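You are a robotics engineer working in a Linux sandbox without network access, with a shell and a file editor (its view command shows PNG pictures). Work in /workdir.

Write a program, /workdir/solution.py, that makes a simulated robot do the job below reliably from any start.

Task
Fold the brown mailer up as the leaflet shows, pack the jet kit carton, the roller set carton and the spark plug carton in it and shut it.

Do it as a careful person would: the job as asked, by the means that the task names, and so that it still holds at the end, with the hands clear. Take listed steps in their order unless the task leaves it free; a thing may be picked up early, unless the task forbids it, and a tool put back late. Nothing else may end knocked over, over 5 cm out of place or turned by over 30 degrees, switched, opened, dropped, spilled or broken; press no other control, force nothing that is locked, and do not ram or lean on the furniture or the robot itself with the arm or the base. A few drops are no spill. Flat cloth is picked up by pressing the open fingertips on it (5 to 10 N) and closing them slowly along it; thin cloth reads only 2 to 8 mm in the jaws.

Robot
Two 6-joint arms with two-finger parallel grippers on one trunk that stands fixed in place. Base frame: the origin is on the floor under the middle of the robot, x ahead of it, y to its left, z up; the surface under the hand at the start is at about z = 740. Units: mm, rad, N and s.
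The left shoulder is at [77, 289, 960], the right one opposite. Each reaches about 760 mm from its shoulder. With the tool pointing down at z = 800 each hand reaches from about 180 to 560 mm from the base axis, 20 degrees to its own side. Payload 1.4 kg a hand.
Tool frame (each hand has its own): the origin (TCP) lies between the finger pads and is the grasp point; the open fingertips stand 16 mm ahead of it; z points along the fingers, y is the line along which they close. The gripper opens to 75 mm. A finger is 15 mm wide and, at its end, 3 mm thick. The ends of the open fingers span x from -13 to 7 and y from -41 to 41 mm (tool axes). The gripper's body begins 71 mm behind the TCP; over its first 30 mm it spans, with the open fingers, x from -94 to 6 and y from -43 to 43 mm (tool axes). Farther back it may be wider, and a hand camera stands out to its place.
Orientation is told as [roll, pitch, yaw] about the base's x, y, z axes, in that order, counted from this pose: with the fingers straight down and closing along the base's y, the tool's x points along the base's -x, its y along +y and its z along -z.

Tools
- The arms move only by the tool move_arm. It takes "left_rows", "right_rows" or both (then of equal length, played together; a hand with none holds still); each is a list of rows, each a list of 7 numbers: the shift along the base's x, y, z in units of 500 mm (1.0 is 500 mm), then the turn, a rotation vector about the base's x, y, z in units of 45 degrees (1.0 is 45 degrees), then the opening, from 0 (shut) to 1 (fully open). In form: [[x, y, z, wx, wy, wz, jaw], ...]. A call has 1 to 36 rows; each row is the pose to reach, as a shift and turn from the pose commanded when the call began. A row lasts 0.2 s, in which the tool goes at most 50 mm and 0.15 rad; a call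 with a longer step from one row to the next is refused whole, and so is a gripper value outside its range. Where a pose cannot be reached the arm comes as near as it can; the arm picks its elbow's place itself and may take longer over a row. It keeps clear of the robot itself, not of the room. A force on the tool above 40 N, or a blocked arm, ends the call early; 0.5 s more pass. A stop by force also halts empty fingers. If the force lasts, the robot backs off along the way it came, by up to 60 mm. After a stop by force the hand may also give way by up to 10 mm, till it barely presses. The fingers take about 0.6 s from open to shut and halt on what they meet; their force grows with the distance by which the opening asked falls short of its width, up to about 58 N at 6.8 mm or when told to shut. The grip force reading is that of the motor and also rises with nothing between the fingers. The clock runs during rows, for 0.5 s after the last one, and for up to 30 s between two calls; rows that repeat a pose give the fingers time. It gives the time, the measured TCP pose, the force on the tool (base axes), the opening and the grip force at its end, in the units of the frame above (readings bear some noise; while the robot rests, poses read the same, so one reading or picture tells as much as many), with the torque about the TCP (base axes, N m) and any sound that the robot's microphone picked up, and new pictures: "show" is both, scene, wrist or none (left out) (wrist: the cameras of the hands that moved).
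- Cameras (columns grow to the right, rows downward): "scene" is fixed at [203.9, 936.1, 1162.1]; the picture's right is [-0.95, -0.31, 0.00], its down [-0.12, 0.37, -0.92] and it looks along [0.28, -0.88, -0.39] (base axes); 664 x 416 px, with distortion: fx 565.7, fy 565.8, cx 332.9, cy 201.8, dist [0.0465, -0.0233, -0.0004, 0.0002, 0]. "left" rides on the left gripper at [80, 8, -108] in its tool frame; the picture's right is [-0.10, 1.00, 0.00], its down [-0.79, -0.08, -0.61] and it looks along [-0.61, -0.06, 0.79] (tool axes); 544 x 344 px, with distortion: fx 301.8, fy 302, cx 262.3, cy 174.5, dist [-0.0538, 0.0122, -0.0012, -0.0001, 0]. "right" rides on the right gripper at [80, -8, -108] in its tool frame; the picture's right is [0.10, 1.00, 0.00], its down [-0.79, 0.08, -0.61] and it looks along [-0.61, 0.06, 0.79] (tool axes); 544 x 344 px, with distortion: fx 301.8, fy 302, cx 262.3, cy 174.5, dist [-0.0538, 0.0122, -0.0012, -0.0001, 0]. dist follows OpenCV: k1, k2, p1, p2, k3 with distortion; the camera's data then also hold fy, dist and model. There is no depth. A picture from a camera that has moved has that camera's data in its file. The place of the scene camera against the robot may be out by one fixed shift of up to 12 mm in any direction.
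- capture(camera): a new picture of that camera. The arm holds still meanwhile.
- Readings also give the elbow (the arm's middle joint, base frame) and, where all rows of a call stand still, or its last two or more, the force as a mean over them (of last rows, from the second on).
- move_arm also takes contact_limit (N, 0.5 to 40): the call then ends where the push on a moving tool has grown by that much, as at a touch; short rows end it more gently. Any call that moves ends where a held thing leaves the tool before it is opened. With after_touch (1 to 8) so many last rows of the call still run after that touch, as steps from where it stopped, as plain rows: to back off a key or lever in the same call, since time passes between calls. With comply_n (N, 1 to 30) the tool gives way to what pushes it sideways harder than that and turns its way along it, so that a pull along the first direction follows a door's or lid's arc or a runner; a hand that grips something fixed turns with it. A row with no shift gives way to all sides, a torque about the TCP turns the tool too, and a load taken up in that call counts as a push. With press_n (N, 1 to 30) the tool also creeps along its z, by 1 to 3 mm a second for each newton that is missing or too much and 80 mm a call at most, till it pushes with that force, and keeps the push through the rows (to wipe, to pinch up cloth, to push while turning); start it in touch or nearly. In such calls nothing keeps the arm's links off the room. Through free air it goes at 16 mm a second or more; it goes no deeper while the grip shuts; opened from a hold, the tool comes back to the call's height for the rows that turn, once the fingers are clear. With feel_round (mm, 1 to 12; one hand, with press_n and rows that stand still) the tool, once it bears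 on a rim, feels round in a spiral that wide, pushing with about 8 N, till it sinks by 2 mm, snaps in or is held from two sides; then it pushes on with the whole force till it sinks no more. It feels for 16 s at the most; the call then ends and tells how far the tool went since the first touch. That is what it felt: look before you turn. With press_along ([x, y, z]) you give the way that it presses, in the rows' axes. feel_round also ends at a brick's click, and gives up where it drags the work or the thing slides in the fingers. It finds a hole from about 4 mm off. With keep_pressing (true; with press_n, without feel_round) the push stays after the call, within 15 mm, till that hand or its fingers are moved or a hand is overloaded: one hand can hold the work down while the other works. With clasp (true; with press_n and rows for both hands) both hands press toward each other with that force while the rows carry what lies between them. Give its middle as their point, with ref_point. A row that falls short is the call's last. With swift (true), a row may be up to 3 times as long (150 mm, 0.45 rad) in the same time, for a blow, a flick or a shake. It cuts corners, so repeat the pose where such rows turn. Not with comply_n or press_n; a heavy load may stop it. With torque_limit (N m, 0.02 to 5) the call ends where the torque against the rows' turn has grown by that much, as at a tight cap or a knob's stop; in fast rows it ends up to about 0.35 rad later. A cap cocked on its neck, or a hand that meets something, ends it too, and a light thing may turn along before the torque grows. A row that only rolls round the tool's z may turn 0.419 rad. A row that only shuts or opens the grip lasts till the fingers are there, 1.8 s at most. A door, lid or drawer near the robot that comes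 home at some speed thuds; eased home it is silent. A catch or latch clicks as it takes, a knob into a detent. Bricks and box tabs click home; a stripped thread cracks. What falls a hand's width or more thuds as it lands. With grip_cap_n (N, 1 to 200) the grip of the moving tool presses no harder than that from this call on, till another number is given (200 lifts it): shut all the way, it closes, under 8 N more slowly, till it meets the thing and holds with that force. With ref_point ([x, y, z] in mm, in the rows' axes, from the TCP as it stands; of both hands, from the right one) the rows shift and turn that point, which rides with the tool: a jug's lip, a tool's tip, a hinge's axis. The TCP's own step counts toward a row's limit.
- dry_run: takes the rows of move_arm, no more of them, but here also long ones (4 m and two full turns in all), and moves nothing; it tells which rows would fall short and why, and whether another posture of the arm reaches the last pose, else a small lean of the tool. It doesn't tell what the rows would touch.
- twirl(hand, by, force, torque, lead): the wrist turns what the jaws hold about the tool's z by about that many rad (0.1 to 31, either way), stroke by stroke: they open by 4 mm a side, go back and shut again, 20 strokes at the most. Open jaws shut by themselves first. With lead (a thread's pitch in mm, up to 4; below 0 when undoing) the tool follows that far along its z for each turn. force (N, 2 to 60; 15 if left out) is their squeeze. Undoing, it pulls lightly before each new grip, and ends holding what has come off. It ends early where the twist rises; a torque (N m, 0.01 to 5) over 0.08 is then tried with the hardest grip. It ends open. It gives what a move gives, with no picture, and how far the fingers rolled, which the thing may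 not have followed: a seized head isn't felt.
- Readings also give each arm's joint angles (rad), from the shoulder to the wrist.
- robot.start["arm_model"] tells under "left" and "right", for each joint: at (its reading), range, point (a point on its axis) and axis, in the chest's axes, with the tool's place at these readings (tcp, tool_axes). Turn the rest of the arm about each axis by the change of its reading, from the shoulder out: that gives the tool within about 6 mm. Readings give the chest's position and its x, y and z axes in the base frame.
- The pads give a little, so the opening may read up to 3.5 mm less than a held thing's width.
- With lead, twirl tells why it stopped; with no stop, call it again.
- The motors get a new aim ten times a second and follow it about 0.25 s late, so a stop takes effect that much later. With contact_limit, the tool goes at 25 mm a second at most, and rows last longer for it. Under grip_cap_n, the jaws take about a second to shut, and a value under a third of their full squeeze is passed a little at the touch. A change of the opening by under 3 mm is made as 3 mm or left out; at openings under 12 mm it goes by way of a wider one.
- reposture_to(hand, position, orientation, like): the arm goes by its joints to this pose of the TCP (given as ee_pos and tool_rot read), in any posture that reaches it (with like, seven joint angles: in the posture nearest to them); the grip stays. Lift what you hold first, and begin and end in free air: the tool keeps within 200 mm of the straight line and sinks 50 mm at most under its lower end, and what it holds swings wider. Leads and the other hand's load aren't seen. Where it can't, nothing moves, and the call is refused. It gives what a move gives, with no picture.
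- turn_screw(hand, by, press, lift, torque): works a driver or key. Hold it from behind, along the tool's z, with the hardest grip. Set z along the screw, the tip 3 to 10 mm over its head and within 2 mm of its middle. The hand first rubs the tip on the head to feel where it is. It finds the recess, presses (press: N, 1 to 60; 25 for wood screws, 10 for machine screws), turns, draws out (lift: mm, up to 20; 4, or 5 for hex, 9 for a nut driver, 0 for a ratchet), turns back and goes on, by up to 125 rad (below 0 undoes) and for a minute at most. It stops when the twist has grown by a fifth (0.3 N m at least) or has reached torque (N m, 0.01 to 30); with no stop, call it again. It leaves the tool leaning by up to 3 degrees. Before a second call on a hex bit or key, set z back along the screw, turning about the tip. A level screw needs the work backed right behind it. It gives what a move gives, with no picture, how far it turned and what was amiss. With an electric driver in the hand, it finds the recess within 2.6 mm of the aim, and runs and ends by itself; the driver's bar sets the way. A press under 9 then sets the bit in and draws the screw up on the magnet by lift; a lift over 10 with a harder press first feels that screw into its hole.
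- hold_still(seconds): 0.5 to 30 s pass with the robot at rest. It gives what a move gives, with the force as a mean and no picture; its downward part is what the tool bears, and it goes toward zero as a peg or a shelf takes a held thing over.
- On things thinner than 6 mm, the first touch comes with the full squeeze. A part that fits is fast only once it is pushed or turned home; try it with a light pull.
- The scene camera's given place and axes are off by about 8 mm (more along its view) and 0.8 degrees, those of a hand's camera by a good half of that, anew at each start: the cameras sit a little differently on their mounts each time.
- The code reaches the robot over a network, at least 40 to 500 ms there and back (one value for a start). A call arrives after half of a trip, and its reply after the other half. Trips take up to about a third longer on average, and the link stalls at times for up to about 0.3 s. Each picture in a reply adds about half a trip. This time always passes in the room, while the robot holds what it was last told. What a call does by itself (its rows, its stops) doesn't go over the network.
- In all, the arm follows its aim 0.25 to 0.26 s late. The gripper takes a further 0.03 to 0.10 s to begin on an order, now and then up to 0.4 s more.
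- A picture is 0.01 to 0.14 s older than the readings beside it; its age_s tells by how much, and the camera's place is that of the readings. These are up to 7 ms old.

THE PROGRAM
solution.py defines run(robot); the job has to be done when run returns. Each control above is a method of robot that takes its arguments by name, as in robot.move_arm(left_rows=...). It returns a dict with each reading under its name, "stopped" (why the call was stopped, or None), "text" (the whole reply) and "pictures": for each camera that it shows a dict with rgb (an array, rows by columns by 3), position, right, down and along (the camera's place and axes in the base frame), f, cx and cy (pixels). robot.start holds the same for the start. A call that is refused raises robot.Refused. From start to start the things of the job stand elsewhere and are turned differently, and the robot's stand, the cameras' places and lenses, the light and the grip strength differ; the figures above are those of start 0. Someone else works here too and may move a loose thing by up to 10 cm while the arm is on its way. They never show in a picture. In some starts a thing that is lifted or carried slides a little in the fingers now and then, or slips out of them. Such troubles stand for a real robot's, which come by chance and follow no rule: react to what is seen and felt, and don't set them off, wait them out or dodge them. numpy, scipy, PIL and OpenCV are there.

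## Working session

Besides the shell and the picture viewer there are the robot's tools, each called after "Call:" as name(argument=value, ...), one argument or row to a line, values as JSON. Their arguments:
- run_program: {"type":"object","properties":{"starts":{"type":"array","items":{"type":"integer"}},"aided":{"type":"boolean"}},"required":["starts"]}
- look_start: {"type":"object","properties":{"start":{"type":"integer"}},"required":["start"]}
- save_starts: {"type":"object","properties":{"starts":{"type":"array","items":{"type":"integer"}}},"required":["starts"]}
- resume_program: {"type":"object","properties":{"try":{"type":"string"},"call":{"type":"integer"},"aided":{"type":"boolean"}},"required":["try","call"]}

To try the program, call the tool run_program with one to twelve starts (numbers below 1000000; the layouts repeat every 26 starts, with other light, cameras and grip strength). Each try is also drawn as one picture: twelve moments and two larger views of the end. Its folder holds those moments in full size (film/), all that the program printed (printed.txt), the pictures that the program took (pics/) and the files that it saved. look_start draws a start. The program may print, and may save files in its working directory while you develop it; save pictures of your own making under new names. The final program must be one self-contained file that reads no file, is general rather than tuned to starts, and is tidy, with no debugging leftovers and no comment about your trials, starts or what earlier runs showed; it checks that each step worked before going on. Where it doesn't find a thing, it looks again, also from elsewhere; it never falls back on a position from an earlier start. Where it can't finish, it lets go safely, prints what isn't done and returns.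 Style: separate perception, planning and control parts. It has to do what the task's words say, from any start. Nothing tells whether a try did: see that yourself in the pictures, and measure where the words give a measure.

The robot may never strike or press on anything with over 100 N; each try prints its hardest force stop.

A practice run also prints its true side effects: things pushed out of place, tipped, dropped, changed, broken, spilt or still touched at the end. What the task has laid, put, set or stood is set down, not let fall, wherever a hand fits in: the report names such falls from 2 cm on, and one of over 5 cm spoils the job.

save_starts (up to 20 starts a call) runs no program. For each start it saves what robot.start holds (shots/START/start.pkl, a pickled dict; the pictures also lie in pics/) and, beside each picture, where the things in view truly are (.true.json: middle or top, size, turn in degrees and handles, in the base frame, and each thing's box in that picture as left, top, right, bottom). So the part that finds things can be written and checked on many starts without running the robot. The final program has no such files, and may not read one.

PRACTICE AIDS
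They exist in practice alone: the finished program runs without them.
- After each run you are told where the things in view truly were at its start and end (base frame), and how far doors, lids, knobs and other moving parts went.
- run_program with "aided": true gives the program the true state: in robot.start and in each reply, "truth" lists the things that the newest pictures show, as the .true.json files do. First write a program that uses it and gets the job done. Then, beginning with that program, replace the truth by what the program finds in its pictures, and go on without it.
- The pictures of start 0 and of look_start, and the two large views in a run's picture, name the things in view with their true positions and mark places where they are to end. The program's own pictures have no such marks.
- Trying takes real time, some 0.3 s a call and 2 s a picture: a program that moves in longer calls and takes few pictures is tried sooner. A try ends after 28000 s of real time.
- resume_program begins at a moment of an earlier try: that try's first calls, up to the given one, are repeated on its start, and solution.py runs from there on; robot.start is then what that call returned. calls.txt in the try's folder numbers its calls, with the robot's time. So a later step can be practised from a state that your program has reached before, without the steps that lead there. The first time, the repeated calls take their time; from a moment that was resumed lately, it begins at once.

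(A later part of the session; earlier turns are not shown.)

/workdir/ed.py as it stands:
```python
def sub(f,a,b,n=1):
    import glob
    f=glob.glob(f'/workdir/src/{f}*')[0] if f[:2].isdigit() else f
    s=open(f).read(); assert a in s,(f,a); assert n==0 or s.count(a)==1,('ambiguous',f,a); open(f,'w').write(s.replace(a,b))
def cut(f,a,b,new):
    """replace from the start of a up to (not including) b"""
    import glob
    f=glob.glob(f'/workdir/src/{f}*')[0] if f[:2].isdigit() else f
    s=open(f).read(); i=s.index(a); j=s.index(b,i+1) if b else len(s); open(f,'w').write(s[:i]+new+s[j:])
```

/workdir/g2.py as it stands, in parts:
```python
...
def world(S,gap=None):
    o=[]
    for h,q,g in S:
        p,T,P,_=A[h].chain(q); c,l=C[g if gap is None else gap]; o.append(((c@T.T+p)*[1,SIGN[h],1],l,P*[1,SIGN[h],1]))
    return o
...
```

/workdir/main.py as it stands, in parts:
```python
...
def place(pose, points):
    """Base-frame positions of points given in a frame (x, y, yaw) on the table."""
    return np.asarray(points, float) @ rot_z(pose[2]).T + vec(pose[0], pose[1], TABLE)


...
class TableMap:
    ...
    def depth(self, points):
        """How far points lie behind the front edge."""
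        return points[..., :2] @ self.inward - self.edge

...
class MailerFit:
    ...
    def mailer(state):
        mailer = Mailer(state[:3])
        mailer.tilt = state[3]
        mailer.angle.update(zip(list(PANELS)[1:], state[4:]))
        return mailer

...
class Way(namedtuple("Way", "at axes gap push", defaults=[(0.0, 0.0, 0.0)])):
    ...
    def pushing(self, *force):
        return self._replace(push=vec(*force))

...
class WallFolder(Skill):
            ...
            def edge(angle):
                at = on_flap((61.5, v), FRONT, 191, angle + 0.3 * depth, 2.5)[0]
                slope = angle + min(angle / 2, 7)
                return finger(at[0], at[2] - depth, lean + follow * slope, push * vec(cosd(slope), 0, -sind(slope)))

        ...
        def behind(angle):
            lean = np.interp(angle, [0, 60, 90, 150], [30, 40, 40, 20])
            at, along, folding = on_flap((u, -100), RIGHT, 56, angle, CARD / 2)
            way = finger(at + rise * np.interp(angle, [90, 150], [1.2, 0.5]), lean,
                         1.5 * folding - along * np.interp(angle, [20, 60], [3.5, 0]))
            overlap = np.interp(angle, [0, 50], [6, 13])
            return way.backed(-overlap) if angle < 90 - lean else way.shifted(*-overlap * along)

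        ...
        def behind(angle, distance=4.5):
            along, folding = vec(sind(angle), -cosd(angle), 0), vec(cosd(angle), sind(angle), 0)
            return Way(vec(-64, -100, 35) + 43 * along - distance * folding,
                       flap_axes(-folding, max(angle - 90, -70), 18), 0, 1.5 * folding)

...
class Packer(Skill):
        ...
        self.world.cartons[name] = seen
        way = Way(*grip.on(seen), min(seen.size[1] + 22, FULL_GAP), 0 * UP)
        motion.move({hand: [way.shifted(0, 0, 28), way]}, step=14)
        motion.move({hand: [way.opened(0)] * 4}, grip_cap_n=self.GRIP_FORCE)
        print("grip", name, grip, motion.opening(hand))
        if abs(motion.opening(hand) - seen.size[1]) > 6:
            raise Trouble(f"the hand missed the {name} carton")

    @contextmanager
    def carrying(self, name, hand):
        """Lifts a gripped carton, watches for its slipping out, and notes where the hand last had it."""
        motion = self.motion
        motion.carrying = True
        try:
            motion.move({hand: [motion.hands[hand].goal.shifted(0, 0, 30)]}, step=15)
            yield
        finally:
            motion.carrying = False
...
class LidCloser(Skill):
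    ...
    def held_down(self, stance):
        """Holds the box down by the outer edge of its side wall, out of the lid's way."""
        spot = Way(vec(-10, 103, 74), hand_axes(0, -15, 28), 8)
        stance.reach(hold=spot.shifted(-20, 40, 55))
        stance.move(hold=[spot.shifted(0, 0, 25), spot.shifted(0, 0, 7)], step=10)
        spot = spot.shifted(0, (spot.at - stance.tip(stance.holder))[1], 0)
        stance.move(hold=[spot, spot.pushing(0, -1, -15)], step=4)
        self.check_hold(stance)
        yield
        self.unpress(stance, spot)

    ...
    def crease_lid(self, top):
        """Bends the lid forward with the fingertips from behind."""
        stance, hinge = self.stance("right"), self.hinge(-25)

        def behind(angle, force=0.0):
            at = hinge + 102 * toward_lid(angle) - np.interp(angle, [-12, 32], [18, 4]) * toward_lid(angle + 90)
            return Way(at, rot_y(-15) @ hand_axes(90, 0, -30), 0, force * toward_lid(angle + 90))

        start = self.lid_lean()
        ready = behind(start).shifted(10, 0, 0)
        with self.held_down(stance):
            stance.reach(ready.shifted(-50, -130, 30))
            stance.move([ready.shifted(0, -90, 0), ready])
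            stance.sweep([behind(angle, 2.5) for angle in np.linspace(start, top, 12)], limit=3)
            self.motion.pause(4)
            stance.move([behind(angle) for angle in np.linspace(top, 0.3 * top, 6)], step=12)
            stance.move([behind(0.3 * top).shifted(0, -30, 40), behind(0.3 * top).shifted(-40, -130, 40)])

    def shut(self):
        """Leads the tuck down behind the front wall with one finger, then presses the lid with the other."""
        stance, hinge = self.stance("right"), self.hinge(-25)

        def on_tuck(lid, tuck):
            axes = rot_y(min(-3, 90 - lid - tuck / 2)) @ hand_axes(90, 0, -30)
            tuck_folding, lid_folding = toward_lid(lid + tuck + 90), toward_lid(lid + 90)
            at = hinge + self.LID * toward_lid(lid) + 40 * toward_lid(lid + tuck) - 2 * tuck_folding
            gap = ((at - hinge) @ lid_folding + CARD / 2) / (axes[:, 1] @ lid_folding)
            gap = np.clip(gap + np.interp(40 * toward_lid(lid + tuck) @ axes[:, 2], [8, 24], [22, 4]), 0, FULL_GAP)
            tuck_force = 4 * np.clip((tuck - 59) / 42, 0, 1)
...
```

```bash
cd /workdir && cat src/50_plan.py src/70_look.py; cat mockall.sh ov.sh t19.py tmp/sol_logged.py
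```

```text
# ======================================================================================================
# Planning
# ======================================================================================================

class World:
    """What is known to be where, and ways through it."""

    def __init__(self):
        self.mailer = self.table = None
        self.cartons = {}

    def obstacles(self):
        return self.mailer.rims() if self.mailer else np.zeros((1, 3))

    def clearances(self, arm, q, obstacles):
        """How far an arm is from the trunk's guard, the table, the obstacles and what stands on the table."""
        centres, radii = arm.spheres(q)
        room = self.table.read(self.table.room, centres) - radii if self.table else [99]
        return vec(arm.trunk_clearance(q) - 3, arm.lowest(q) - 15,
                   (cdist(centres, obstacles).min(1) - radii).min(), min(room))

    def route(self, arms, start, end):
        """Joints of both arms to pass on the way from start to end, so as to keep clear of everything."""
        obstacles = self.obstacles()

        def clearances(both):
            own = [self.clearances(arm, q, obstacles) for arm, q in zip(arms, both)]
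            return np.r_[own[0], own[1], arm_clearance(arms[0], both[0], arms[1], both[1])]

        needed = np.minimum(np.minimum(clearances(start), clearances(end)) - 4, 12)
        low, high = np.swapaxes([arm.limits() for arm in arms], 0, 1)
        moving = np.abs(end - start).max(1, keepdims=True) > 0
        random, best = np.random.default_rng(0), (-np.inf, None)
        for spread in np.linspace(0, 0.6, 80):
            via = (start + end) / 2
            via = np.where(moving, np.clip(via + spread * random.normal(size=via.shape), low, high), via)
            margin = np.inf
            for both in np.r_[np.linspace(via, start, 7)[:-1], np.linspace(via, end, 7)[1:-1]]:
                if margin > best[0]:
                    margin = min(margin, (clearances(both) - needed).min())
            if margin > best[0]:
                best = (margin, via)
            if margin >= 0:
                break
        return best[1]


SIGHT_LINE = unit(vec(0, -0.25, 1))  # in camera axes: the middle of the part that the fingers leave free


def aim_camera(arm, world, eye, target, other):
    """Joints that bring a hand's camera near eye and let it look at target, clear of the other (arm, joints)."""
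    obstacles = world.obstacles()

    def misses(q):
        position, axes = arm.camera(q)
        return np.r_[position - eye, 600 * (axes @ SIGHT_LINE - unit(target - position)),
                     60 * (arm.forward(q)[1][:, 2] + UP), 10 * q[5],
                     5 * np.minimum(world.clearances(arm, q, obstacles) - 25, 0),
                     5 * min(arm_clearance(arm, q, *other) - 40, 0)]

    low, high = arm.limits()
    seed = arm.posture(eye + vec(80, 0, -124), DOWNWARD, FINGERTIP)[0]
    return least_squares(misses, np.clip(seed, low + 0.06, high - 0.06), bounds=(low + 0.05, high - 0.05),
                         ftol=1e-3, diff_step=3e-3).x


def parked(arm):
    return arm.posture(vec(300, 300 * SIGN[arm.name], 990), DOWNWARD, FINGERTIP)[0]


def calibration_tour(arm, other, pose, count):
    """Postures, as different as can be, from which a hand's camera sees the flat blank."""
    random = np.random.default_rng(count)
    low, high = arm.limits()
    middle = place(pose, vec(20, 50 * SIGN[arm.name], CARD))
    rest, other_q = parked(arm), parked(other)

    def free(start, end):
        return all(arm.trunk_clearance(q) > 25 and arm.lowest(q) > 40 and arm_clearance(arm, q, other, other_q) > 30
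                   for q in np.linspace(start, end, 6)[1:])

    candidates = []
    for _ in range(20000):
        tip = middle + random.uniform([-220, -220, 70], [120, 220, 220])
        heading = np.degrees(np.arctan2(*(tip - arm.points[0])[1::-1]))
        pitch, roll, spin = random.uniform([-55, -40, -95], [25, 40, 95])
        axes = rot_z(heading) @ rot_y(pitch) @ rot_x(roll) @ rot_z(spin) @ DOWNWARD
        eye, line = tip + axes @ (arm.mount[0] - FINGERTIP), axes @ arm.mount[1] @ SIGHT_LINE
        wrist = tip + axes @ vec(-44, 0, -230)
        if (line[2] > -0.65 or eye[2] < TABLE + 170 or np.linalg.norm(wrist - arm.points[1]) > 520
                or np.linalg.norm(eye + line * (middle[2] - eye[2]) / line[2] - middle) > 110
                or SIGN[arm.name] * (wrist - middle)[1] > 200 and abs(wrist[1]) > 330):
            continue
        q, miss = arm.posture(tip, axes, FINGERTIP)
        if miss < 0.5 and min((q - low).min(), (high - q).min()) > 0.05 and free(rest, q):
            candidates.append(q)
            if len(candidates) == 4 * count:
                break
    chosen = [rest]
    while candidates and len(chosen) <= count:
        spacing = [np.linalg.norm(np.array(chosen) - q, axis=1).min() for q in candidates]
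        chosen.append(candidates.pop(int(np.argmax(spacing))))
    tour = [chosen.pop(0)]
    while chosen:
        q = chosen.pop(int(np.argmin([np.abs(q - tour[-1]).max() for q in chosen])))
        tour += [q] if free(tour[-1], q) else [rest, q]
    return tour[1:] + [rest]


BEST_POSE = vec(386, 0, 0)


def working_area(pose):
    """Polygons that the blank and the fingertips need free while it is folded."""
    strips = [mirrored([(-30, 295), (30, 295)]), mirrored([(85, 205), (145, 205)]), mirrored([(-165, 110), (0, 110)])]
    return [place(pose, at_height(polygon, 0)) for polygon in (OUTLINE, *strips)]


def swept_area(start, end):
    return [footprint(pose) for pose in np.linspace(start, end, 12)] + working_area(end)


def working_pose(table, cartons):
    """A pose of the blank near the one that suits the arms best, on the table and clear of what stands there."""
    rim = at_height(border_samples(OUTLINE, 30.0)[0], 0)
    wrists = np.array([(u, v, 0) for u in (-100, 0, 60) for v in (-430, 430)])
    front_corners = np.array([(-61.5, -100, 0), (-61.5, 100, 0)])
    carton_corners = np.vstack([carton.footprint() for carton in cartons])

    def cost(pose):
        near = np.abs(unplace(pose, carton_corners))
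        return (np.sum(((pose - BEST_POSE) / vec(12, 40, 6)) ** 2)
                + (max(0, 6 - table.read(table.room, place(pose, rim)).min()) / 1.5) ** 2
                + (max(0, 30 - table.read(table.room, place(pose, wrists)).min()) / 8) ** 2
                + (max(0, 15 - table.depth(place(pose, front_corners)).mean()) / 4) ** 2
                + min(2, (max(0, 10 - table.depth(place(pose, vec(-140, -60, 0)))) / 10) ** 2)
                + 1.5 * ((near[:, 0] < 80) & (near[:, 1] < 310)).reshape(-1, 4).any(1).sum())

    pose = BEST_POSE
    for step in (vec(25, 60, 8), vec(6, 15, 2)):
        pose = min(pose + step * cuboid(*[range(-4, 5)] * 3), key=cost)
    return pose


def box_pose(table, pose):
    """The pose that suits the work on the folded box best, as far as the table reaches under it."""
    corners = cuboid((-55, 55), (-95, 95), [0])
    return next((option for option in np.linspace(vec(372, 0, 0), pose, 12)
                 if table.depth(place(option, corners)).min() > 0), pose)


def easy_axes(arm, point):
    """Tool axes in which an arm reaches a point on the table most easily."""
    reach = (point - arm.points[0])[:2]
    return grip_axes(np.degrees(np.arctan2(reach[1], reach[0])), np.interp(np.linalg.norm(reach), [380, 620], [0, 48]))


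def drag_spots(arms, world, start, end):
    """For each hand, a point of the blank that it can press on from start to end; None if there is none."""
    half = [(0, 150), (0, 220), (98, 128), (-98, 128), (-100, 60), (0, 60), (195, 120)]
    options = {name: [] for name in arms}
    for (name, arm), spot in product(arms.items(), at_height(mirrored(half), 1)):
        track = np.array([place(pose, spot) for pose in np.linspace(start, end, 3)])
        postures, misses = zip(*[arm.posture(point, easy_axes(arm, point), FINGERTIP) for point in track])
        trunk, _, _, room = np.min([world.clearances(arm, q, track) for q in postures], 0)
        if max(misses) < 1 and trunk > 15 and room > 15 and world.table.depth(track).min() > 20:
            options[name].append((spot, postures))
    pairs = [(left, right) for (left, left_qs), (right, right_qs) in product(*options.values())
             if min(map(arm_clearance, [arms["left"]] * 3, left_qs, [arms["right"]] * 3, right_qs)) > 20]
    if not pairs:
        return None
    return dict(zip(arms, min(pairs, key=lambda pair: abs(np.linalg.norm(pair[0] - pair[1]) - 300)
                              + 0.2 * np.linalg.norm(pair[0] + pair[1]))))


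def grip_axes(yaw, pitch):
    """Tool axes that close across the direction yaw, with the wrist leaning back from it."""
    return rot_z(yaw) @ hand_axes(0, -pitch)


class Grip(namedtuple("Grip", "hand turn pitch offset")):
    """A grip across a carton's width: turned from the carton's yaw, pitched, and that far off its middle."""

    def on(self, carton):
        """The fingertips' place and the tool's axes."""
        return place(carton.pose, vec(self.offset, 0, carton.floor + 6)), grip_axes(carton.pose[2] + self.turn, self.pitch)

    def cost(self, arms, world, carton):
        arm, (at, axes) = arms[self.hand], self.on(carton)
        q, miss = arm.posture(at, axes, FINGERTIP)
        miss += 0.3 * arm.inverse(at + 45 * UP, axes, FINGERTIP, q)[1]
        tight = np.maximum(10 - world.clearances(arm, q, world.obstacles()), 0)
        return miss + abs(q[5]) / 4 + tight @ vec(0.1, 0, 0.1, 0.1) + 2.5 * (self.offset != 0)


def easiest_grip(arms, world, carton, pitches, off_centre=False):
    """The cost and the grip; the pitches come in the order of liking, and hands keep to their side of the mailer."""
    side = unplace(world.mailer.pose, place(carton.pose, UP))[1]
    offsets = vec(0, 1, -1) * (carton.size[0] / 2 - 16) if off_centre else [0]
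    return min((grip.cost(arms, world, carton) + max(0, -SIGN[grip.hand] * side) / 40 + pitches.index(grip.pitch) / 2, grip)
               for grip in map(Grip._make, product(HANDS, (0, 180), pitches, offsets)))


def free_spot(arms, world, carton, keep_clear, grip):
    """A place nearby where a hand can set a carton down clear of the polygons, and take it again."""
    table = world.table
    usable = (table.distances(keep_clear) > 70) & (table.support > 55) & (table.room > 85)
    spots = table.grid[::3, ::3][usable[::3, ::3]][:, :2]
    heading = spots - arms[grip.hand].points[0, :2]
    effort = np.linalg.norm(spots - carton.pose[:2], axis=1) + 2 * np.abs(np.linalg.norm(heading, axis=1) - 380)
    best, least = None, 5.0
    for k in np.argsort(effort)[:200:2]:
        yaw = np.degrees(np.arctan2(*heading[k, ::-1])) - grip.turn
        moved = carton._replace(pose=np.r_[spots[k], yaw], floor=0.0)
        cost = max(grip._replace(pitch=pitch, offset=0).cost(arms, world, moved) for pitch in {grip.pitch, 30})
        if cost < least:
            best, least = moved, cost
        if least < 1:
            break
    return best


class Stance:
    """Ways in the mailer's frame, written for a working right hand and mirrored for a working left one."""

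    def __init__(self, motion, pose, worker):
        self.motion, self.pose = motion, np.array(pose)
        self.worker, self.holder = worker, OTHER[worker]
        self.mirror = np.diag([1.0, -SIGN[worker], 1.0])
        for hand in motion.hands.values():
            hand.use(FINGERTIP)

    def work_with(self, sideways):
        """Puts the working point beside the middle of the fingertips."""
        self.motion.hands[self.worker].use(self.mirror @ (FINGERTIP + vec(0, sideways, 0)))

    def to_base(self, way):
        turn = rot_z(self.pose[2]) @ self.mirror
        return Way(place(self.pose, self.mirror @ way.at), turn @ way.axes @ self.mirror, way.gap, turn @ way.push)

    def from_base(self, way):
        back = self.mirror @ rot_z(-self.pose[2])
        return Way(self.mirror @ unplace(self.pose, way.at), back @ way.axes @ self.mirror, way.gap, back @ way.push)

    def tip(self, name):
        return self.from_base(self.motion.where(name)).at

    def move(self, work=(), hold=(), step=35.0, **options):
        self.motion.move({self.worker: [self.to_base(way) for way in work],
                          self.holder: [self.to_base(way) for way in hold]}, step, **options)

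    def reach(self, work=None, hold=None, **options):
        ways = {self.worker: work, self.holder: hold}
        self.motion.reach({name: self.to_base(way) for name, way in ways.items() if way}, **options)

    def sweep(self, path, **options):
        self.motion.sweep({self.worker: [self.to_base(way) for way in path]}, **options)

    def follow_holder(self):
        """Allows for the way that the gripping hand has taken the mailer off its place."""
        self.pose[:2] -= self.motion.lag(self.holder)[:2]


# ======================================================================================================
# Skills
# ======================================================================================================

class Scout:
    """Takes the pictures and keeps what they show."""

    def __init__(self, motion):
        self.motion, self.arms, self.world = motion, motion.arms, motion.world
        self.scene_camera = nominal_camera(motion.reading["pictures"]["scene"])
        self.colours, self.fingertips = {}, {}
        self.rounds, self.round_poses = [], []

    def capture(self, camera):
        return View(camera, self.motion.capture(camera)).register(self.arms, self.scene_camera)

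    def park(self):
        self.motion.swing({name: parked(arm) for name, arm in self.arms.items()})

    def views_from(self, eye, target, hands=HANDS):
        """Pictures by the hands from eye toward target (mailer's frame, mirrored for the right hand)."""
        ends = np.array([eye, target], float)
        joints = {name: parked(arm) if name in hands else self.motion.joints(name) for name, arm in self.arms.items()}
        for name in hands:
            eye, target = place(self.world.mailer.pose, ends * [1, SIGN[name], 1])
            other = OTHER[name]
            joints[name] = aim_camera(self.arms[name], self.world, eye, target, (self.arms[other], joints[other]))
        self.motion.swing({name: joints[name] for name in hands})
        return [self.capture(name) for name in hands]

    def survey(self):
        """Finds the flat blank, the cartons and the table."""
        views = [self.capture(camera) for camera in CAMERAS]
        self.park()
        views += [self.capture(camera) for camera in CAMERAS]
        for reach in (450, 650, None):
            pose, area = search_blank(views, (400, 0), 400, np.arange(-180, 180, 4), 8.0)
            if area > 30000:
                break
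            if reach is None:
                raise Trouble("the mailer is nowhere to be seen")
            views += [self.view_of(name, vec(reach, 150 * SIGN[name], TABLE)) for name in HANDS]
            self.park()
        self.world.mailer = Mailer(pose)
        views = self.calibrate(7)
        for eye, target in (((40, 130, 330), (300, 100, 0)), ((-30, 230, 330), (120, 380, 0)),
                            ((-110, 230, 330), (-80, 380, 0))):
            views += self.views_from(eye, target)
        for name in HANDS:
            self.colours[name] = table_colour([view for view in views if view.camera == name], self.world.mailer.pose)
        found = {name: find_carton(views, self.colours, name) for name in CARTONS}
        footprints = [carton.footprint() for carton in found.values() if carton]
        self.world.table = TableMap(views, self.colours, footprints + [footprint(self.world.mailer.pose)])
        self.world.cartons = {name: found[name] or self.search_carton(name) for name in CARTONS}

    def calibrate(self, count):
        """Looks at the flat blank from all sides and calibrates arms and cameras on its outline."""
        pose, views = self.world.mailer.pose, []
        self.park()
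        scene = self.capture("scene")
        for name, arm in self.arms.items():
            for q in calibration_tour(arm, self.arms[OTHER[name]], pose, count):
                with suppress(Trouble):
                    self.motion.swing({name: q})
                views.append(self.capture(name))
        guesses = [search_blank([view], pose, 70, pose[2] + np.arange(-15, 16, 3), 6.0)[0] for view in views]
        for reaches in ((18, 12, 8, 5, 3, 2), (6, 3, 2)):
            sightings = [sight_blank(view, guess, reaches) for view, guess in zip(views, guesses)]
            rounds = self.rounds + [[sighting for sighting in sightings if sighting]]
            poses, self.miss = calibrate(self.arms, rounds, self.round_poses + [pose], self.fingertips)
            pose, guesses = poses[-1], [poses[-1]] * len(views)
            for name, arm in self.arms.items():
                own = [view.register(self.arms, None) for view in views if view.camera == name]
                self.fingertips[name] = max(sight_fingertips(arm, own), self.fingertips.get(name, []), key=len)
        if min(sum(s.view.camera == name for s in rounds[-1]) for name in HANDS) < 3:
            raise Trouble("the cameras do not see the blank well enough")
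        self.rounds, self.round_poses, self.world.mailer.pose = rounds, poses, pose
        self.motion.accept_pose()
        guess = search_blank([scene], pose, 90, pose[2] + np.arange(-6, 7, 3), 6.0)[0]
        sighting = sight_blank(scene, guess, (10, 6, 4, 3, 2))
        if sighting:
            self.scene_camera = place(pose, sighting.eye), rot_z(pose[2]) @ sighting.axes
            self.colours["scene"] = table_colour([scene.register(self.arms, self.scene_camera)], pose)
        return views

    def view_of(self, name, target):
        arm, other = self.arms[name], self.arms[OTHER[name]]
        reach = (target - arm.points[0]) * [1, 1, 0]
        eye = target - np.clip(np.linalg.norm(reach) - 270, 0, 130) * unit(reach) + 330 * UP
        self.motion.swing({name: aim_camera(arm, self.world, eye, target, (other, parked(other))),
                           other.name: parked(other)})
        return self.capture(name)

    def search_carton(self, name):
        """Looks where a carton was last seen, and then all over the table."""
        targets = [vec(x, side * y, TABLE) for side in (1, -1)
                   for x, y in ((450, 280), (320, 400), (100, 520), (600, 200))]
        targets = [target for target in targets if self.world.table.read(self.world.table.support, target) > 0]
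        if name in self.world.cartons:
            last = self.world.cartons[name].pose
            targets.sort(key=lambda target: np.linalg.norm(target[:2] - last[:2]))
            targets.insert(0, vec(*last[:2], TABLE))
        for target in targets:
            hand = "left" if unplace(self.world.mailer.pose, target)[1] > 0 else "right"
            carton = find_carton([self.view_of(hand, target)], self.colours, name)
            if carton:
                return carton
        raise Trouble(f"the {name} carton is nowhere to be seen")

    def look(self, moved=(), hands=HANDS):
        """Measures the mailer afresh, if need be from elsewhere.  Moved names the folds that may have changed."""
        for detour in ((0, 0, 0), (0, 0, 0), (40, 70, 30), (-30, -40, 40)):
            before = self.world.mailer
            eye, target = (((-170, 190, 370), (10, 30, 90)) if before.angle["back wall"] > 50 else
                           ((-130, 170, 340), (20, 30, 0)))
            views = self.views_from(vec(*eye) + detour, target, hands)
            scene = [self.capture("scene")] if "scene" in self.colours else []
            if self.measure(views + scene, moved) and np.abs(self.world.mailer.pose - before.pose).max() < 50:
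                return views
        raise Trouble("the mailer cannot be made out")

    def measure(self, views, moved):
        """Fits the mailer to the views, and tells whether they bear the fit out."""
        mailer, agreement = fit_mailer(views, self.world.mailer, moved)
        print("agreement", round(agreement, 2))
        if agreement > 0.4:
            self.world.mailer = mailer
        return agreement > 0.68


set -f; python3 build.py; for n in "$@"; do echo $n; done | xargs -P2 -I{} sh -c 'python3 mock.py {} > tmp/mock{}.txt 2>&1'; for n in "$@"; do echo "== $n $(grep '^cal' tmp/m$n/detail.txt | tail -1 | cut -d']' -f1| cut -c5-) g$(grep -c '^grip' tmp/m$n/detail.txt)" $(cat tmp/mock$n.txt | grep -v "^t \|${SKIP:-xxx}" | cut -c1-200); done | cut -c1-500
# sh ov.sh RUNPREFIX [lines]: troubles and estimator errors per start
for d in runs/$1*; do echo "== $d" $(grep '^cal' $d/detail.txt | tail -1 | cut -c1-70); grep 'RETRY\| > \|err.*[a-z][+-][0-9][0-9]\|ear grip\|agreement 0.[0-7]' $d/detail.txt | grep -v 'click\| > .*left the tool\|[lr]ow-2' | sed 's/ hand out of reach//; s/; the commanded.*//' | cut -c1-${3:-150} | awk '{k=$1 $3; if(k!=p) print; p=k}' | head -${2:-7}; done
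from tools import *
r,a,b,h=sys.argv[1:5]; L=log(runs(r)[0]); pose=[k['got'].pose for k in L['looks'] if k['calls'][0]<int(a)][-1]
for m in L['moves']:
    if int(a)<=m['call']<=int(b): g,t=m['goal'][h],m['true'][h]; T=m['things'].get('brown mailer'); print(m['call'],m['at'],unplace(pose,g[0]),(g[0]-t[0])@rot_z(pose[2]),'%.0f'%np.degrees(np.linalg.norm(rotvec(g[1]@t[1].T))),T and (unplace(pose,np.array(T['centre'])).round(),T['yaw']+90,T['tilt']))
import sys; sys.path.insert(0,"/workdir")
from harness import *
def run(robot): drive(robot,aided=False)
```

```bash
cd /workdir && grep -n 'RETRY\|^step\|^==' runs/062_start114/detail.txt | tail -12; python3 t19.py 062_start114 470 480 left; cat harness.py
```

```text
103:RETRY the holding hand has lost the box
107:RETRY the holding hand has lost the box
111:RETRY the holding hand has lost the box
115:RETRY the holding hand has lost the box
472 held_down:2080 [-30. 143. 129.] [2.5 0.6 3. ] 1 (array([-0., -1.,  1.]), 2.0, 0)
473 held_down:2081 [-10. 103.  81.] [ 2.3  1.3 -0.6] 1 (array([-0., -1.,  1.]), 2.0, 0)
474 held_down:2083 [-10.  104.3  74. ] [13.1 -7.8  7.7] 4 (array([-1.,  0., 14.]), 1.0, 11)
475 withdraw:1417 [-23.1 112.1  66.3] [-6.8  5.8 -5.1] 2 (array([-0., -2.,  1.]), 3.0, 0)
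476 withdraw:1417 [-23.1 112.1  66.3] [-7.1  6.1 -5.4] 2 (array([-0., -2.,  1.]), 3.0, 0)
477 withdraw:1423 [-30.2 127.2 130.7] [2.8 0.1 3.7] 0 (array([-0., -2.,  1.]), 3.0, 0)
478 views_from:1493 [-88.6 113.9 279.7] [ 2.7 -0.5  2.8] 1 (array([-0., -2.,  1.]), 3.0, 0)
"""dev wrapper: logging of calls, views and truth; aided measuring; resuming"""
import sys,pickle,time,traceback,resource,os,glob,copy
os.environ['OPENBLAS_NUM_THREADS']='1'
import numpy as np, main as M
np.set_printoptions(precision=1,suppress=True,linewidth=200)
SHORT={n:''.join(w[0] for w in n.split()) for n in M.PANELS}
def say(*a):
    with open('detail.txt','a') as f: print(*a,file=f)
M.print=say
class Spy:
    def __init__(s,robot):
        s.robot=robot; s.start=robot.start; s.Refused=robot.Refused; s.calls=0; s.truth={}; s.last=robot.start; s.note(robot.start)
    def note(s,r):
        for t in r.get('truth') or []: s.truth[t['name'].replace('brown mailer ','').replace('lid wing','wing').replace(' flap','')]=dict(t,call=s.calls)
    def __getattr__(s,n):
        if n.startswith('__'): raise AttributeError(n)
        def f(**k):
            r=getattr(s.robot,n)(**k); s.calls+=1; s.note(r); s.last=r
            for l in r['text'].split('\n'):
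                if n=='move_arm' and l and not l.startswith(('left_','right_','chest','time','left joints','right joints')): say(' >',s.calls,where(),l.replace('approached as far as the arm can','')[:150])
            return r
        return f
def where():
    st=[f for f in traceback.extract_stack() if f.filename.endswith('main.py') and f.name not in('play','send','move','swing','reach','sweep','press','unpress')]
    return f'{st[-1].name}:{st[-1].lineno}' if st else ''
LOG=dict(moves=[]); OPT=dict(aided=False)
def patch(cls,name):
    def deco(f):
        old=getattr(cls,name,None); setattr(cls,name,lambda *a,**k:f(old,*a,**k))
    return deco
def slim(r): return {k:v for k,v in r.items() if k not in('pictures','text','truth','arm_model')}
M.View.__getstate__=lambda s:{k:v for k,v in s.__dict__.items() if not(isinstance(v,np.ndarray) and v.size>1000)}
M.Motion.__getstate__=lambda s:{k:v for k,v in s.__dict__.items() if k not in('robot','reading')}
@patch(M.Motion,'play')
def _(old,s,plans,**k):
    try: old(s,plans,**k)
    finally: LOG['moves'].append(dict(call=s.robot.calls,at=where(),r=slim(s.reading),A={n:t['now'] for n,t in s.robot.truth.items() if 'now' in t and t['call']==s.robot.calls},things={n:t for n,t in s.robot.truth.items() if 'tilt' in t and t['call']==s.robot.calls},goal={h:tuple(s.hands[h].goal) for h in M.HANDS},true={h:tuple(s.where(h)) for h in M.HANDS}))
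@patch(M.Scout,'capture')
def _(old,s,cam):
    v=old(s,cam); spy=s.motion.robot; pic=dict(spy.last['pictures'][cam]); pic['rgb']=M.cv2.imencode('.png',pic['rgb'])[1]; v.call=spy.calls
    with open('views.pkl','ab') as f: pickle.dump(dict(call=spy.calls,cam=cam,pic=pic,eye=v.eye,axes=v.axes,r=slim(v.reading),truth=dict(spy.truth),tag=OPT.get('step')),f)
    return v
def true_mailer(T):
    m=M.Mailer([*T['brown mailer']['centre'][:2],M.wrap(T['brown mailer']['yaw']+90)]); m.tilt=float(T['brown mailer']['tilt']); c=T['brown mailer']['call']
    for n in M.PANELS:
        if n in T: m.angle[n]=T[n]['now']
    N=[n for n in M.PANELS if n in T and T[n]['call']>=c-3]
    def res(x):
        m.pose,m.tilt=x[:3],x[3]; F=m.frames()
        return np.concatenate([F[n][0]@M.vec(*pivot(n),1.5)+F[n][1]-T[n]['pivot'] for n in N]+[(x-x0)*[1,1,1,1]])
    x0=np.r_[m.pose,m.tilt]; res(M.least_squares(res,x0,loss='soft_l1').x); return m
def pivot(n):
    u,v=M.PANELS[n].pivot
    return {'front ear':-98.5,'back ear':98.5,'wing':192}.get(n.split(' ',1)[-1],u),v
def mapped(T,anchor):
    m=true_mailer(T); t,c=anchor; m.pose=np.r_[M.place(c,M.unplace(t,np.r_[m.pose[:2],740]))[:2],m.pose[2]+c[2]-t[2]]; return m
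@patch(M.Scout,'calibrate')
def _(old,s,*a):
    r=old(s,*a); T=s.motion.robot.truth
    if T: s.anchor=(true_mailer(T).pose,s.world.mailer.pose.copy())
    say('cal',s.world.mailer.pose,s.anchor[0] if T else '','miss %.2f'%s.miss,[len(x) for x in s.rounds],{h:len(f) for h,f in s.fingertips.items()}); return r
def brief(m): return '(%.0f %.0f %.1f t%.0f) '%(*m.pose,m.tilt)+' '.join('%s%.0f'%(SHORT[n],a) for n,a in m.angle.items() if abs(a)>1.5)
@patch(M.Scout,'measure')
def _(old,s,views,moved,*a,**k):
    T=s.motion.robot.truth; prior=copy.deepcopy(s.world.mailer); true=mapped(T,s.anchor) if T else None; r=True
    try:
        if OPT['aided']: s.world.mailer=copy.deepcopy(true)
        else: r=old(s,views,moved,*a,**k)
    finally:
        LOG.setdefault('looks',[]).append(dict(calls=[v.call for v in views],prior=prior,moved=moved,true=true,got=copy.deepcopy(s.world.mailer),step=OPT.get('step')))
        say(' look',s.motion.robot.calls,brief(s.world.mailer))
        if true and not OPT['aided']: say('   err',s.world.mailer.pose-true.pose,'t%.0f'%(s.world.mailer.tilt-true.tilt),*['%s%+.0f'%(SHORT[n],s.world.mailer.angle[n]-a) for n,a in true.angle.items() if abs(s.world.mailer.angle[n]-a)>3])
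    return r
def drive(robot,aided=False,upto=99,resume=None,after=None,before=None):
    spy=Spy(robot); OPT['aided']=aided; first=0; job=None; i=0; name=''
    try:
        if resume:
            for f in glob.glob(f'/workdir/runs/{resume}*/states.pkl'):
                for st in pickle.load(open(f,'rb')):
                    if abs(st['time']-robot.start['time'])<1.5 and np.abs(np.array(st['pos'])-robot.start['left_ee_pos']).max()<1: found=st
            job=pickle.loads(found['job']); first=found['next']; spy.calls=found['call']; spy.truth={**found['truth'],**spy.truth}; job.motion.robot=spy; job.motion.reading=robot.start
        else: job=M.Job(spy)
        states=[]; OPT['job']=job
        if before: before(job)
        for i,(name,step) in list(enumerate(job.steps()))[first:upto]:
            OPT['step']=name; say('#',i,name,'call',spy.calls,'t',spy.last.get('time')); job.attempt(step)
            LOG.update(arms=job.scout.arms,scene=job.scout.scene_camera,colours=job.scout.colours)
            states.append(dict(time=job.motion.reading['time'],pos=job.motion.reading['left_ee_pos'],call=spy.calls,next=i+1,truth=dict(spy.truth),job=pickle.dumps(job))); pickle.dump(states,open('states.pkl','wb'))
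        if after: after(job)
        elif upto==99: job.scout.park()
        print('ALL DONE')
    except M.Trouble as e: print('TROUBLE',i,name,e); say(traceback.format_exc())
    except Exception: print('ERROR',i,name,traceback.format_exc()[-300:]); say(traceback.format_exc())
    if job: LOG.update(arms=job.scout.arms,scene=job.scout.scene_camera,colours=job.scout.colours)
    pickle.dump(LOG,open('log.pkl','wb'))
    print('t',spy.last.get('time'),'calls',spy.calls,'cpu',round(time.process_time()),'MB',resource.getrusage(0).ru_maxrss//1024)
```

```bash
cd /workdir && sed -n 92,116p runs/062_start114/detail.txt | cut -c1-220; python3 t19.py 062_start114 482 520 left | grep held_down; for s in 104 106 113 117 120; do c=$(grep '^# 16' runs/061_start$s/detail.txt | awk '{print $7}'); echo $s; python3 t19.py 061_start$s $c 9999 left | grep 'held_down' | sed -n '3p;8p'; done
```

```text
 look 435 (402 -108 1.6 t0) fw90 bw90 l-10 t67 lfe90 lbe90 low90 lwt83 liw97 rfe90 rbe90 row90 rwt83 riw97
   err [-0.1 -0.4 -0. ] t0
# 14 fold the left wing call 435 t None
agreement 0.84
 look 453 (401 -107 1.8 t0) fw90 bw90 l-10 t57 lfe90 lbe90 low90 lwt83 liw97 lw99 rfe90 rbe90 row90 rwt83 riw97
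   err [-0.1  0.5  0. ] t0
# 15 fold the right wing call 453 t None
agreement 0.84
 look 471 (398 -108 2.0 t0) fw90 bw90 l-9 t58 lfe90 lbe90 low90 lwt83 liw97 lw99 rfe90 rbe90 row90 rwt83 riw97 rw99
   err [ 0.4 -0.9  0.1] t0
# 16 crease the lid call 471 t None
RETRY the holding hand has lost the box
agreement 0.84
 look 481 (397 -109 3.2 t0) fw90 bw90 l-9 t58 lfe90 lbe90 low90 lwt83 liw97 lw99 rfe90 rbe90 row90 rwt83 riw97 rw99
   err [-0.3 -0.1  0.1] t0 lwt-6 liw+6
RETRY the holding hand has lost the box
agreement 0.83
 look 491 (397 -110 5.2 t0) fw90 bw90 l-10 t58 lfe90 lbe90 low90 lwt83 liw97 lw99 rfe90 rbe90 row90 rwt83 riw97 rw98
   err [ 0.  -0.8  0.1] t0 lwt-6 liw+6
RETRY the holding hand has lost the box
agreement 0.83
 look 501 (396 -111 6.5 t0) fw90 bw90 l-10 t58 lfe90 lbe90 low90 lwt83 liw97 lw99 rfe90 rbe90 row90 rwt83 riw97 rw98
   err [-0.5 -0.8 -0. ] t0 lwt-6 liw+6
RETRY the holding hand has lost the box
Traceback (most recent call last):
482 held_down:2080 [-30. 143. 129.] [ 2.  -0.2  3. ] 1 (array([ 1., -1.,  1.]), 3.0, 0)
483 held_down:2081 [-10. 103.  81.] [ 0.8  0.4 -0.5] 1 (array([ 1., -1.,  1.]), 3.0, 0)
484 held_down:2083 [-10.  103.4  74. ] [ 13.1 -10.2   8.9] 4 (array([ 0.,  0., 15.]), 2.0, 12)
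492 held_down:2080 [-34.9 141.2 129. ] [3.3 0.2 2.7] 1 (array([ 1., -1.,  1.]), 5.0, 0)
493 held_down:2081 [-13.5 102.   81. ] [ 1.3  1.6 -1.2] 1 (array([ 1., -1.,  1.]), 5.0, 0)
494 held_down:2083 [-13.5 103.5  74. ] [ 14.4 -10.3   9. ] 4 (array([-1.,  0., 16.]), 4.0, 12)
502 held_down:2080 [-39.2 139.5 129. ] [ 3.  -0.4  2.6] 1 (array([-0., -2.,  1.]), 6.0, 0)
503 held_down:2081 [-16.9 100.7  81. ] [ 1.6  0.3 -0.7] 1 (array([-0., -2.,  1.]), 6.0, 0)
504 held_down:2083 [-16.9 101.   74. ] [ 12.8 -10.    8.8] 4 (array([-1., -1., 14.]), 6.0, 11)
104
467 held_down:1817 [-10.  103.8  74. ] [0.9 0.7 0.7] 1 (array([ 3., -0.,  1.]), 0.0, 0)
488 held_down:1817 [-10.1 105.5  74. ] [1.6 1.  0.6] 0 (array([ 3., -0.,  1.]), 0.0, 0)
106
485 held_down:1817 [-10.  102.7  74. ] [ 1.2 -3.7  2. ] 1 (array([ 3., -1.,  1.]), 1.0, 0)
505 held_down:1817 [ -9.9 102.4  74. ] [ 0.5 -3.2  1.6] 1 (array([ 3., -2.,  1.]), 1.0, 0)
113
462 held_down:1817 [-10.  104.2  74. ] [ 2.6 -0.2  2.4] 0 (array([-1.,  2.,  1.]), 0.0, 0)
483 held_down:1817 [-10.1 103.3  74. ] [ 3.4 -1.9  2.5] 1 (array([-1.,  2.,  1.]), 0.0, 0)
117
463 held_down:1817 [-10. 102.  74.] [5.1 0.2 3.1] 1 (array([-1.,  0.,  1.]), 0.0, 0)
483 held_down:1817 [ -9.8 104.3  74. ] [4.5 3.6 2. ] 1 (array([-1.,  0.,  1.]), 0.0, 0)
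120
476 held_down:1817 [-10.  104.3  74. ] [2.1 1.5 1.2] 1 (array([1., 0., 1.]), -2.0, 0)
497 held_down:1817 [ -9.9 104.4  74. ] [1.8 1.7 2. ] 1 (array([-0.,  0.,  1.]), -2.0, 0)
```

```bash
cd /workdir
cat > tmp/e.py <<'E'
import sys; sys.path.insert(0,'/workdir')
from ed import *
sub('85','''    @contextmanager
    def held_down(self''','''    def lid_stance(self):
        """The left hand holds the box, unless its side wall stands beyond the table's edge."""
        supported = self.world.table.depth(place(self.world.mailer.pose, vec(-10, 103, 0))) > 15
        return self.stance("right" if supported else "left")

    @contextmanager
    def held_down(self''')
sub('85','''from behind."""
        stance, hinge = self.stance("right"), self.hinge(-25)''','''from behind."""
        stance, hinge = self.lid_stance(), self.hinge(-25)''')
sub('85','''with the other."""
        stance, hinge = self.stance("right"), self.hinge(-25)''','''with the other."""
        stance, hinge = self.lid_stance(), self.hinge(-25)''')
sub('85','spot.pushing(0, -1, -15)','spot.pushing(0, -1.5, -15)')
E
python3 tmp/e.py; cat src/30_view.py | sed -n 1,110p; cat t17.py
```

```text
# ======================================================================================================
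# Perception
# ======================================================================================================

def nominal_camera(picture):
    axes = np.array([picture["right"], picture["down"], picture["along"]]).T
    return np.array(picture["position"], float), rot(rotvec(axes))


def balanced(rgb, grey_part):
    """A picture without its colour cast, as judged from a part that is mostly grey."""
    colours = np.log(rgb[grey_part].reshape(-1, 3) + 3.0)
    cast = np.median(colours - colours.mean(1, keepdims=True), 0)
    return np.clip(rgb * np.exp(-np.clip(cast, -0.15, 0.15)), 0, 255).round().astype(np.uint8)


class View:
    """A picture and the place of its camera."""

    def __init__(self, camera, reading):
        picture = reading["pictures"][camera]
        self.camera, self.reading = camera, {**reading, "pictures": None}
        self.rgb = balanced(picture["rgb"], np.s_[-40::4, 130:450:4] if camera in HANDS else np.s_[::8, ::8])
        self.eye, self.axes = nominal_camera(picture)
        self.size = np.array(self.rgb.shape[1::-1])
        self.focal = vec(picture["f"], picture.get("fy", picture["f"]))
        self.centre = vec(picture["cx"], picture["cy"])
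        self.distortion = np.array(picture.get("dist", np.zeros(5)), float)
        self.hidden = np.zeros(self.rgb.shape[:2], np.uint8)

    def project(self, points, eye=None, axes=None):
        """Pixels of base-frame points, and whether they lie in the picture."""
        if eye is None:
            eye, axes = self.eye, self.axes
        local = (points - eye) @ axes
        depth = np.maximum(local[..., 2], 5.0)
        x, y = local[..., 0] / depth, local[..., 1] / depth
        k1, k2, p1, p2, _ = self.distortion
        r = np.minimum(x * x + y * y, 2.5)
        scale = 1 + k1 * r + k2 * r * r + 2 * np.clip(p1 * y + p2 * x, -0.01, 0.01)
        pixels = np.stack([x * scale + p2 * r, y * scale + p1 * r], -1) * self.focal + self.centre
        return pixels, (depth > 20) & (pixels > 3).all(-1) & (pixels < self.size - 4).all(-1)

    def on_plane(self, pixels, z):
        """Where the rays through pixels meet the level z."""
        matrix = np.array([[self.focal[0], 0, self.centre[0]], [0, self.focal[1], self.centre[1]], [0, 0, 1]])
        flat = cv2.undistortPoints(np.array(pixels, float).reshape(-1, 1, 2), matrix, self.distortion)[:, 0]
        rays = at_height(flat, 1) @ self.axes.T
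        return self.eye + rays * ((z - self.eye[2]) / np.minimum(rays[:, 2:], -1e-3))

    def log_colour(self, blur):
        return np.log(cv2.GaussianBlur(self.rgb.astype(np.float32), (0, 0), blur) + 10)

    def register(self, arms, scene_camera):
        """Takes the camera's calibrated place, and marks the pixels that the robot covers."""
        arm = arms.get(self.camera)
        self.eye, self.axes = arm.camera(arm.joints(self.reading)) if arm else scene_camera
        pixels = np.mgrid[2:self.size[0]:4, 2:self.size[1]:4].T
        trunk = np.any([(np.abs(self.on_plane(pixels, z)[:, :2]) < TRUNK[:2] - 5).all(1) & (self.eye[2] > z)
                        for z in TRUNK_LEVEL + vec(-25, 0, 25)], 0)
        self.hidden = cv2.resize(trunk.reshape(pixels.shape[:2]).astype(np.uint8), self.size.tolist())
        for arm in arms.values():
            position, tool, joints, _ = arm.chain(arm.joints(self.reading))
            pieces = [piece @ tool.T + position for piece in hand_shape(self.reading[arm.name + "_opening"])]
            if arm.name != self.camera:
                pieces += [piece @ tool.T + position for piece in WRIST_SHAPE]
                pieces += [centre + cuboid(*[(-36, 36)] * 3) for link in np.linspace(joints[1:4], joints[2:5], 7)
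                           for centre in link]
            for piece in pieces:
                if (unit(piece - self.eye) @ self.axes[:, 2]).min() > 0.15:
                    hull = cv2.convexHull(self.project(piece)[0].astype(np.int32))
                    cv2.fillConvexPoly(self.hidden, hull, 1)
                    cv2.polylines(self.hidden, [hull], True, 1, 11)
        return self


def pick(image, pixels):
    """Interpolated values of an image at an array of pixels."""
    flat = pixels.reshape(-1, 2).astype(np.float32)
    padded = np.resize(flat, (len(flat) // 256 + 1, 256, 2)) if len(flat) else np.zeros((1, 1, 2), np.float32)
    values = cv2.remap(image, padded, None, cv2.INTER_LINEAR, borderMode=cv2.BORDER_REPLICATE)
    return values.reshape((-1,) + image.shape[2:])[:len(flat)].reshape(pixels.shape[:-1] + image.shape[2:])


def table_grid(centre, reach, cell, z=TABLE):
    steps = np.arange(-reach, reach, cell)
    x, y = np.meshgrid(centre[0] + steps, centre[1] + steps, indexing="ij")
    return np.dstack([x, y, np.full_like(x, z)])


def search_blank(views, centre, reach, yaws, cell):
    """The pose at which the blank's outline best covers the brown pixels, and the area that agrees."""
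    half = int(350 / cell)
    grid = table_grid(centre, reach + (half + 1.0) * cell, cell, TABLE + CARD)
    votes = np.zeros(grid.shape[:2], np.float32)
    for view in views:
        colour = view.log_colour(1.2)
        brown = (colour[..., 0] - colour[..., 2] > 0.24) & (colour[..., 0] - colour[..., 1] > 0.06)
        vote = np.where(brown, 1, -1) * (brown | (colour.max(2) > 4.4)) * (view.hidden == 0)
        pixels, seen = view.project(grid)
        votes += pick(vote.astype(np.float32), pixels) * seen
    best = (None, -np.inf)
    for yaw in yaws:
        inside = np.zeros((2 * half + 1,) * 2, np.uint8)
        corners = OUTLINE @ rot_z(yaw)[:2, :2].T
        cv2.fillPoly(inside, [np.round(corners[:, ::-1] / cell + half).astype(np.int32)], 1)
        template = 2 * inside.astype(np.float32) - cv2.dilate(inside, np.ones((9, 9)))
        _, score, _, (column, row) = cv2.minMaxLoc(cv2.matchTemplate(votes, template, cv2.TM_CCORR))
        if score * cell ** 2 > best[1]:
            best = (vec(*grid[row + half, column + half, :2], yaw), score * cell ** 2)
from tools import *
L,V=calviews('062_start127'); ims=[]; C=L['colours']
for v in V[3:]:
    p,s=v.project(vec(84,501,748))
    if s and v.camera!='right':
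        b=carton_blobs(v,v.hidden,C.get(v.camera,C['left']),'jet kit'); print(v.d['call'],v.camera,p,v.hidden[int(p[1]),int(p[0])],[(x.centre,x.whole.sum()) for x in b]); im=v.rgb.copy(); im[v.hidden>0]//=2; cv2.circle(im,p.astype(int),30,(255,0,0)); ims.append(cv2.resize(im,(400,253)))
print({n:find_carton([v for v in V[6:] if v.camera in HANDS],C,n) is not None for n in CARTONS},list(C)); montage(ims,3)
print(fit_carton('jet kit',b,0.0),b[0].vividness,b[0].view.eye)
```

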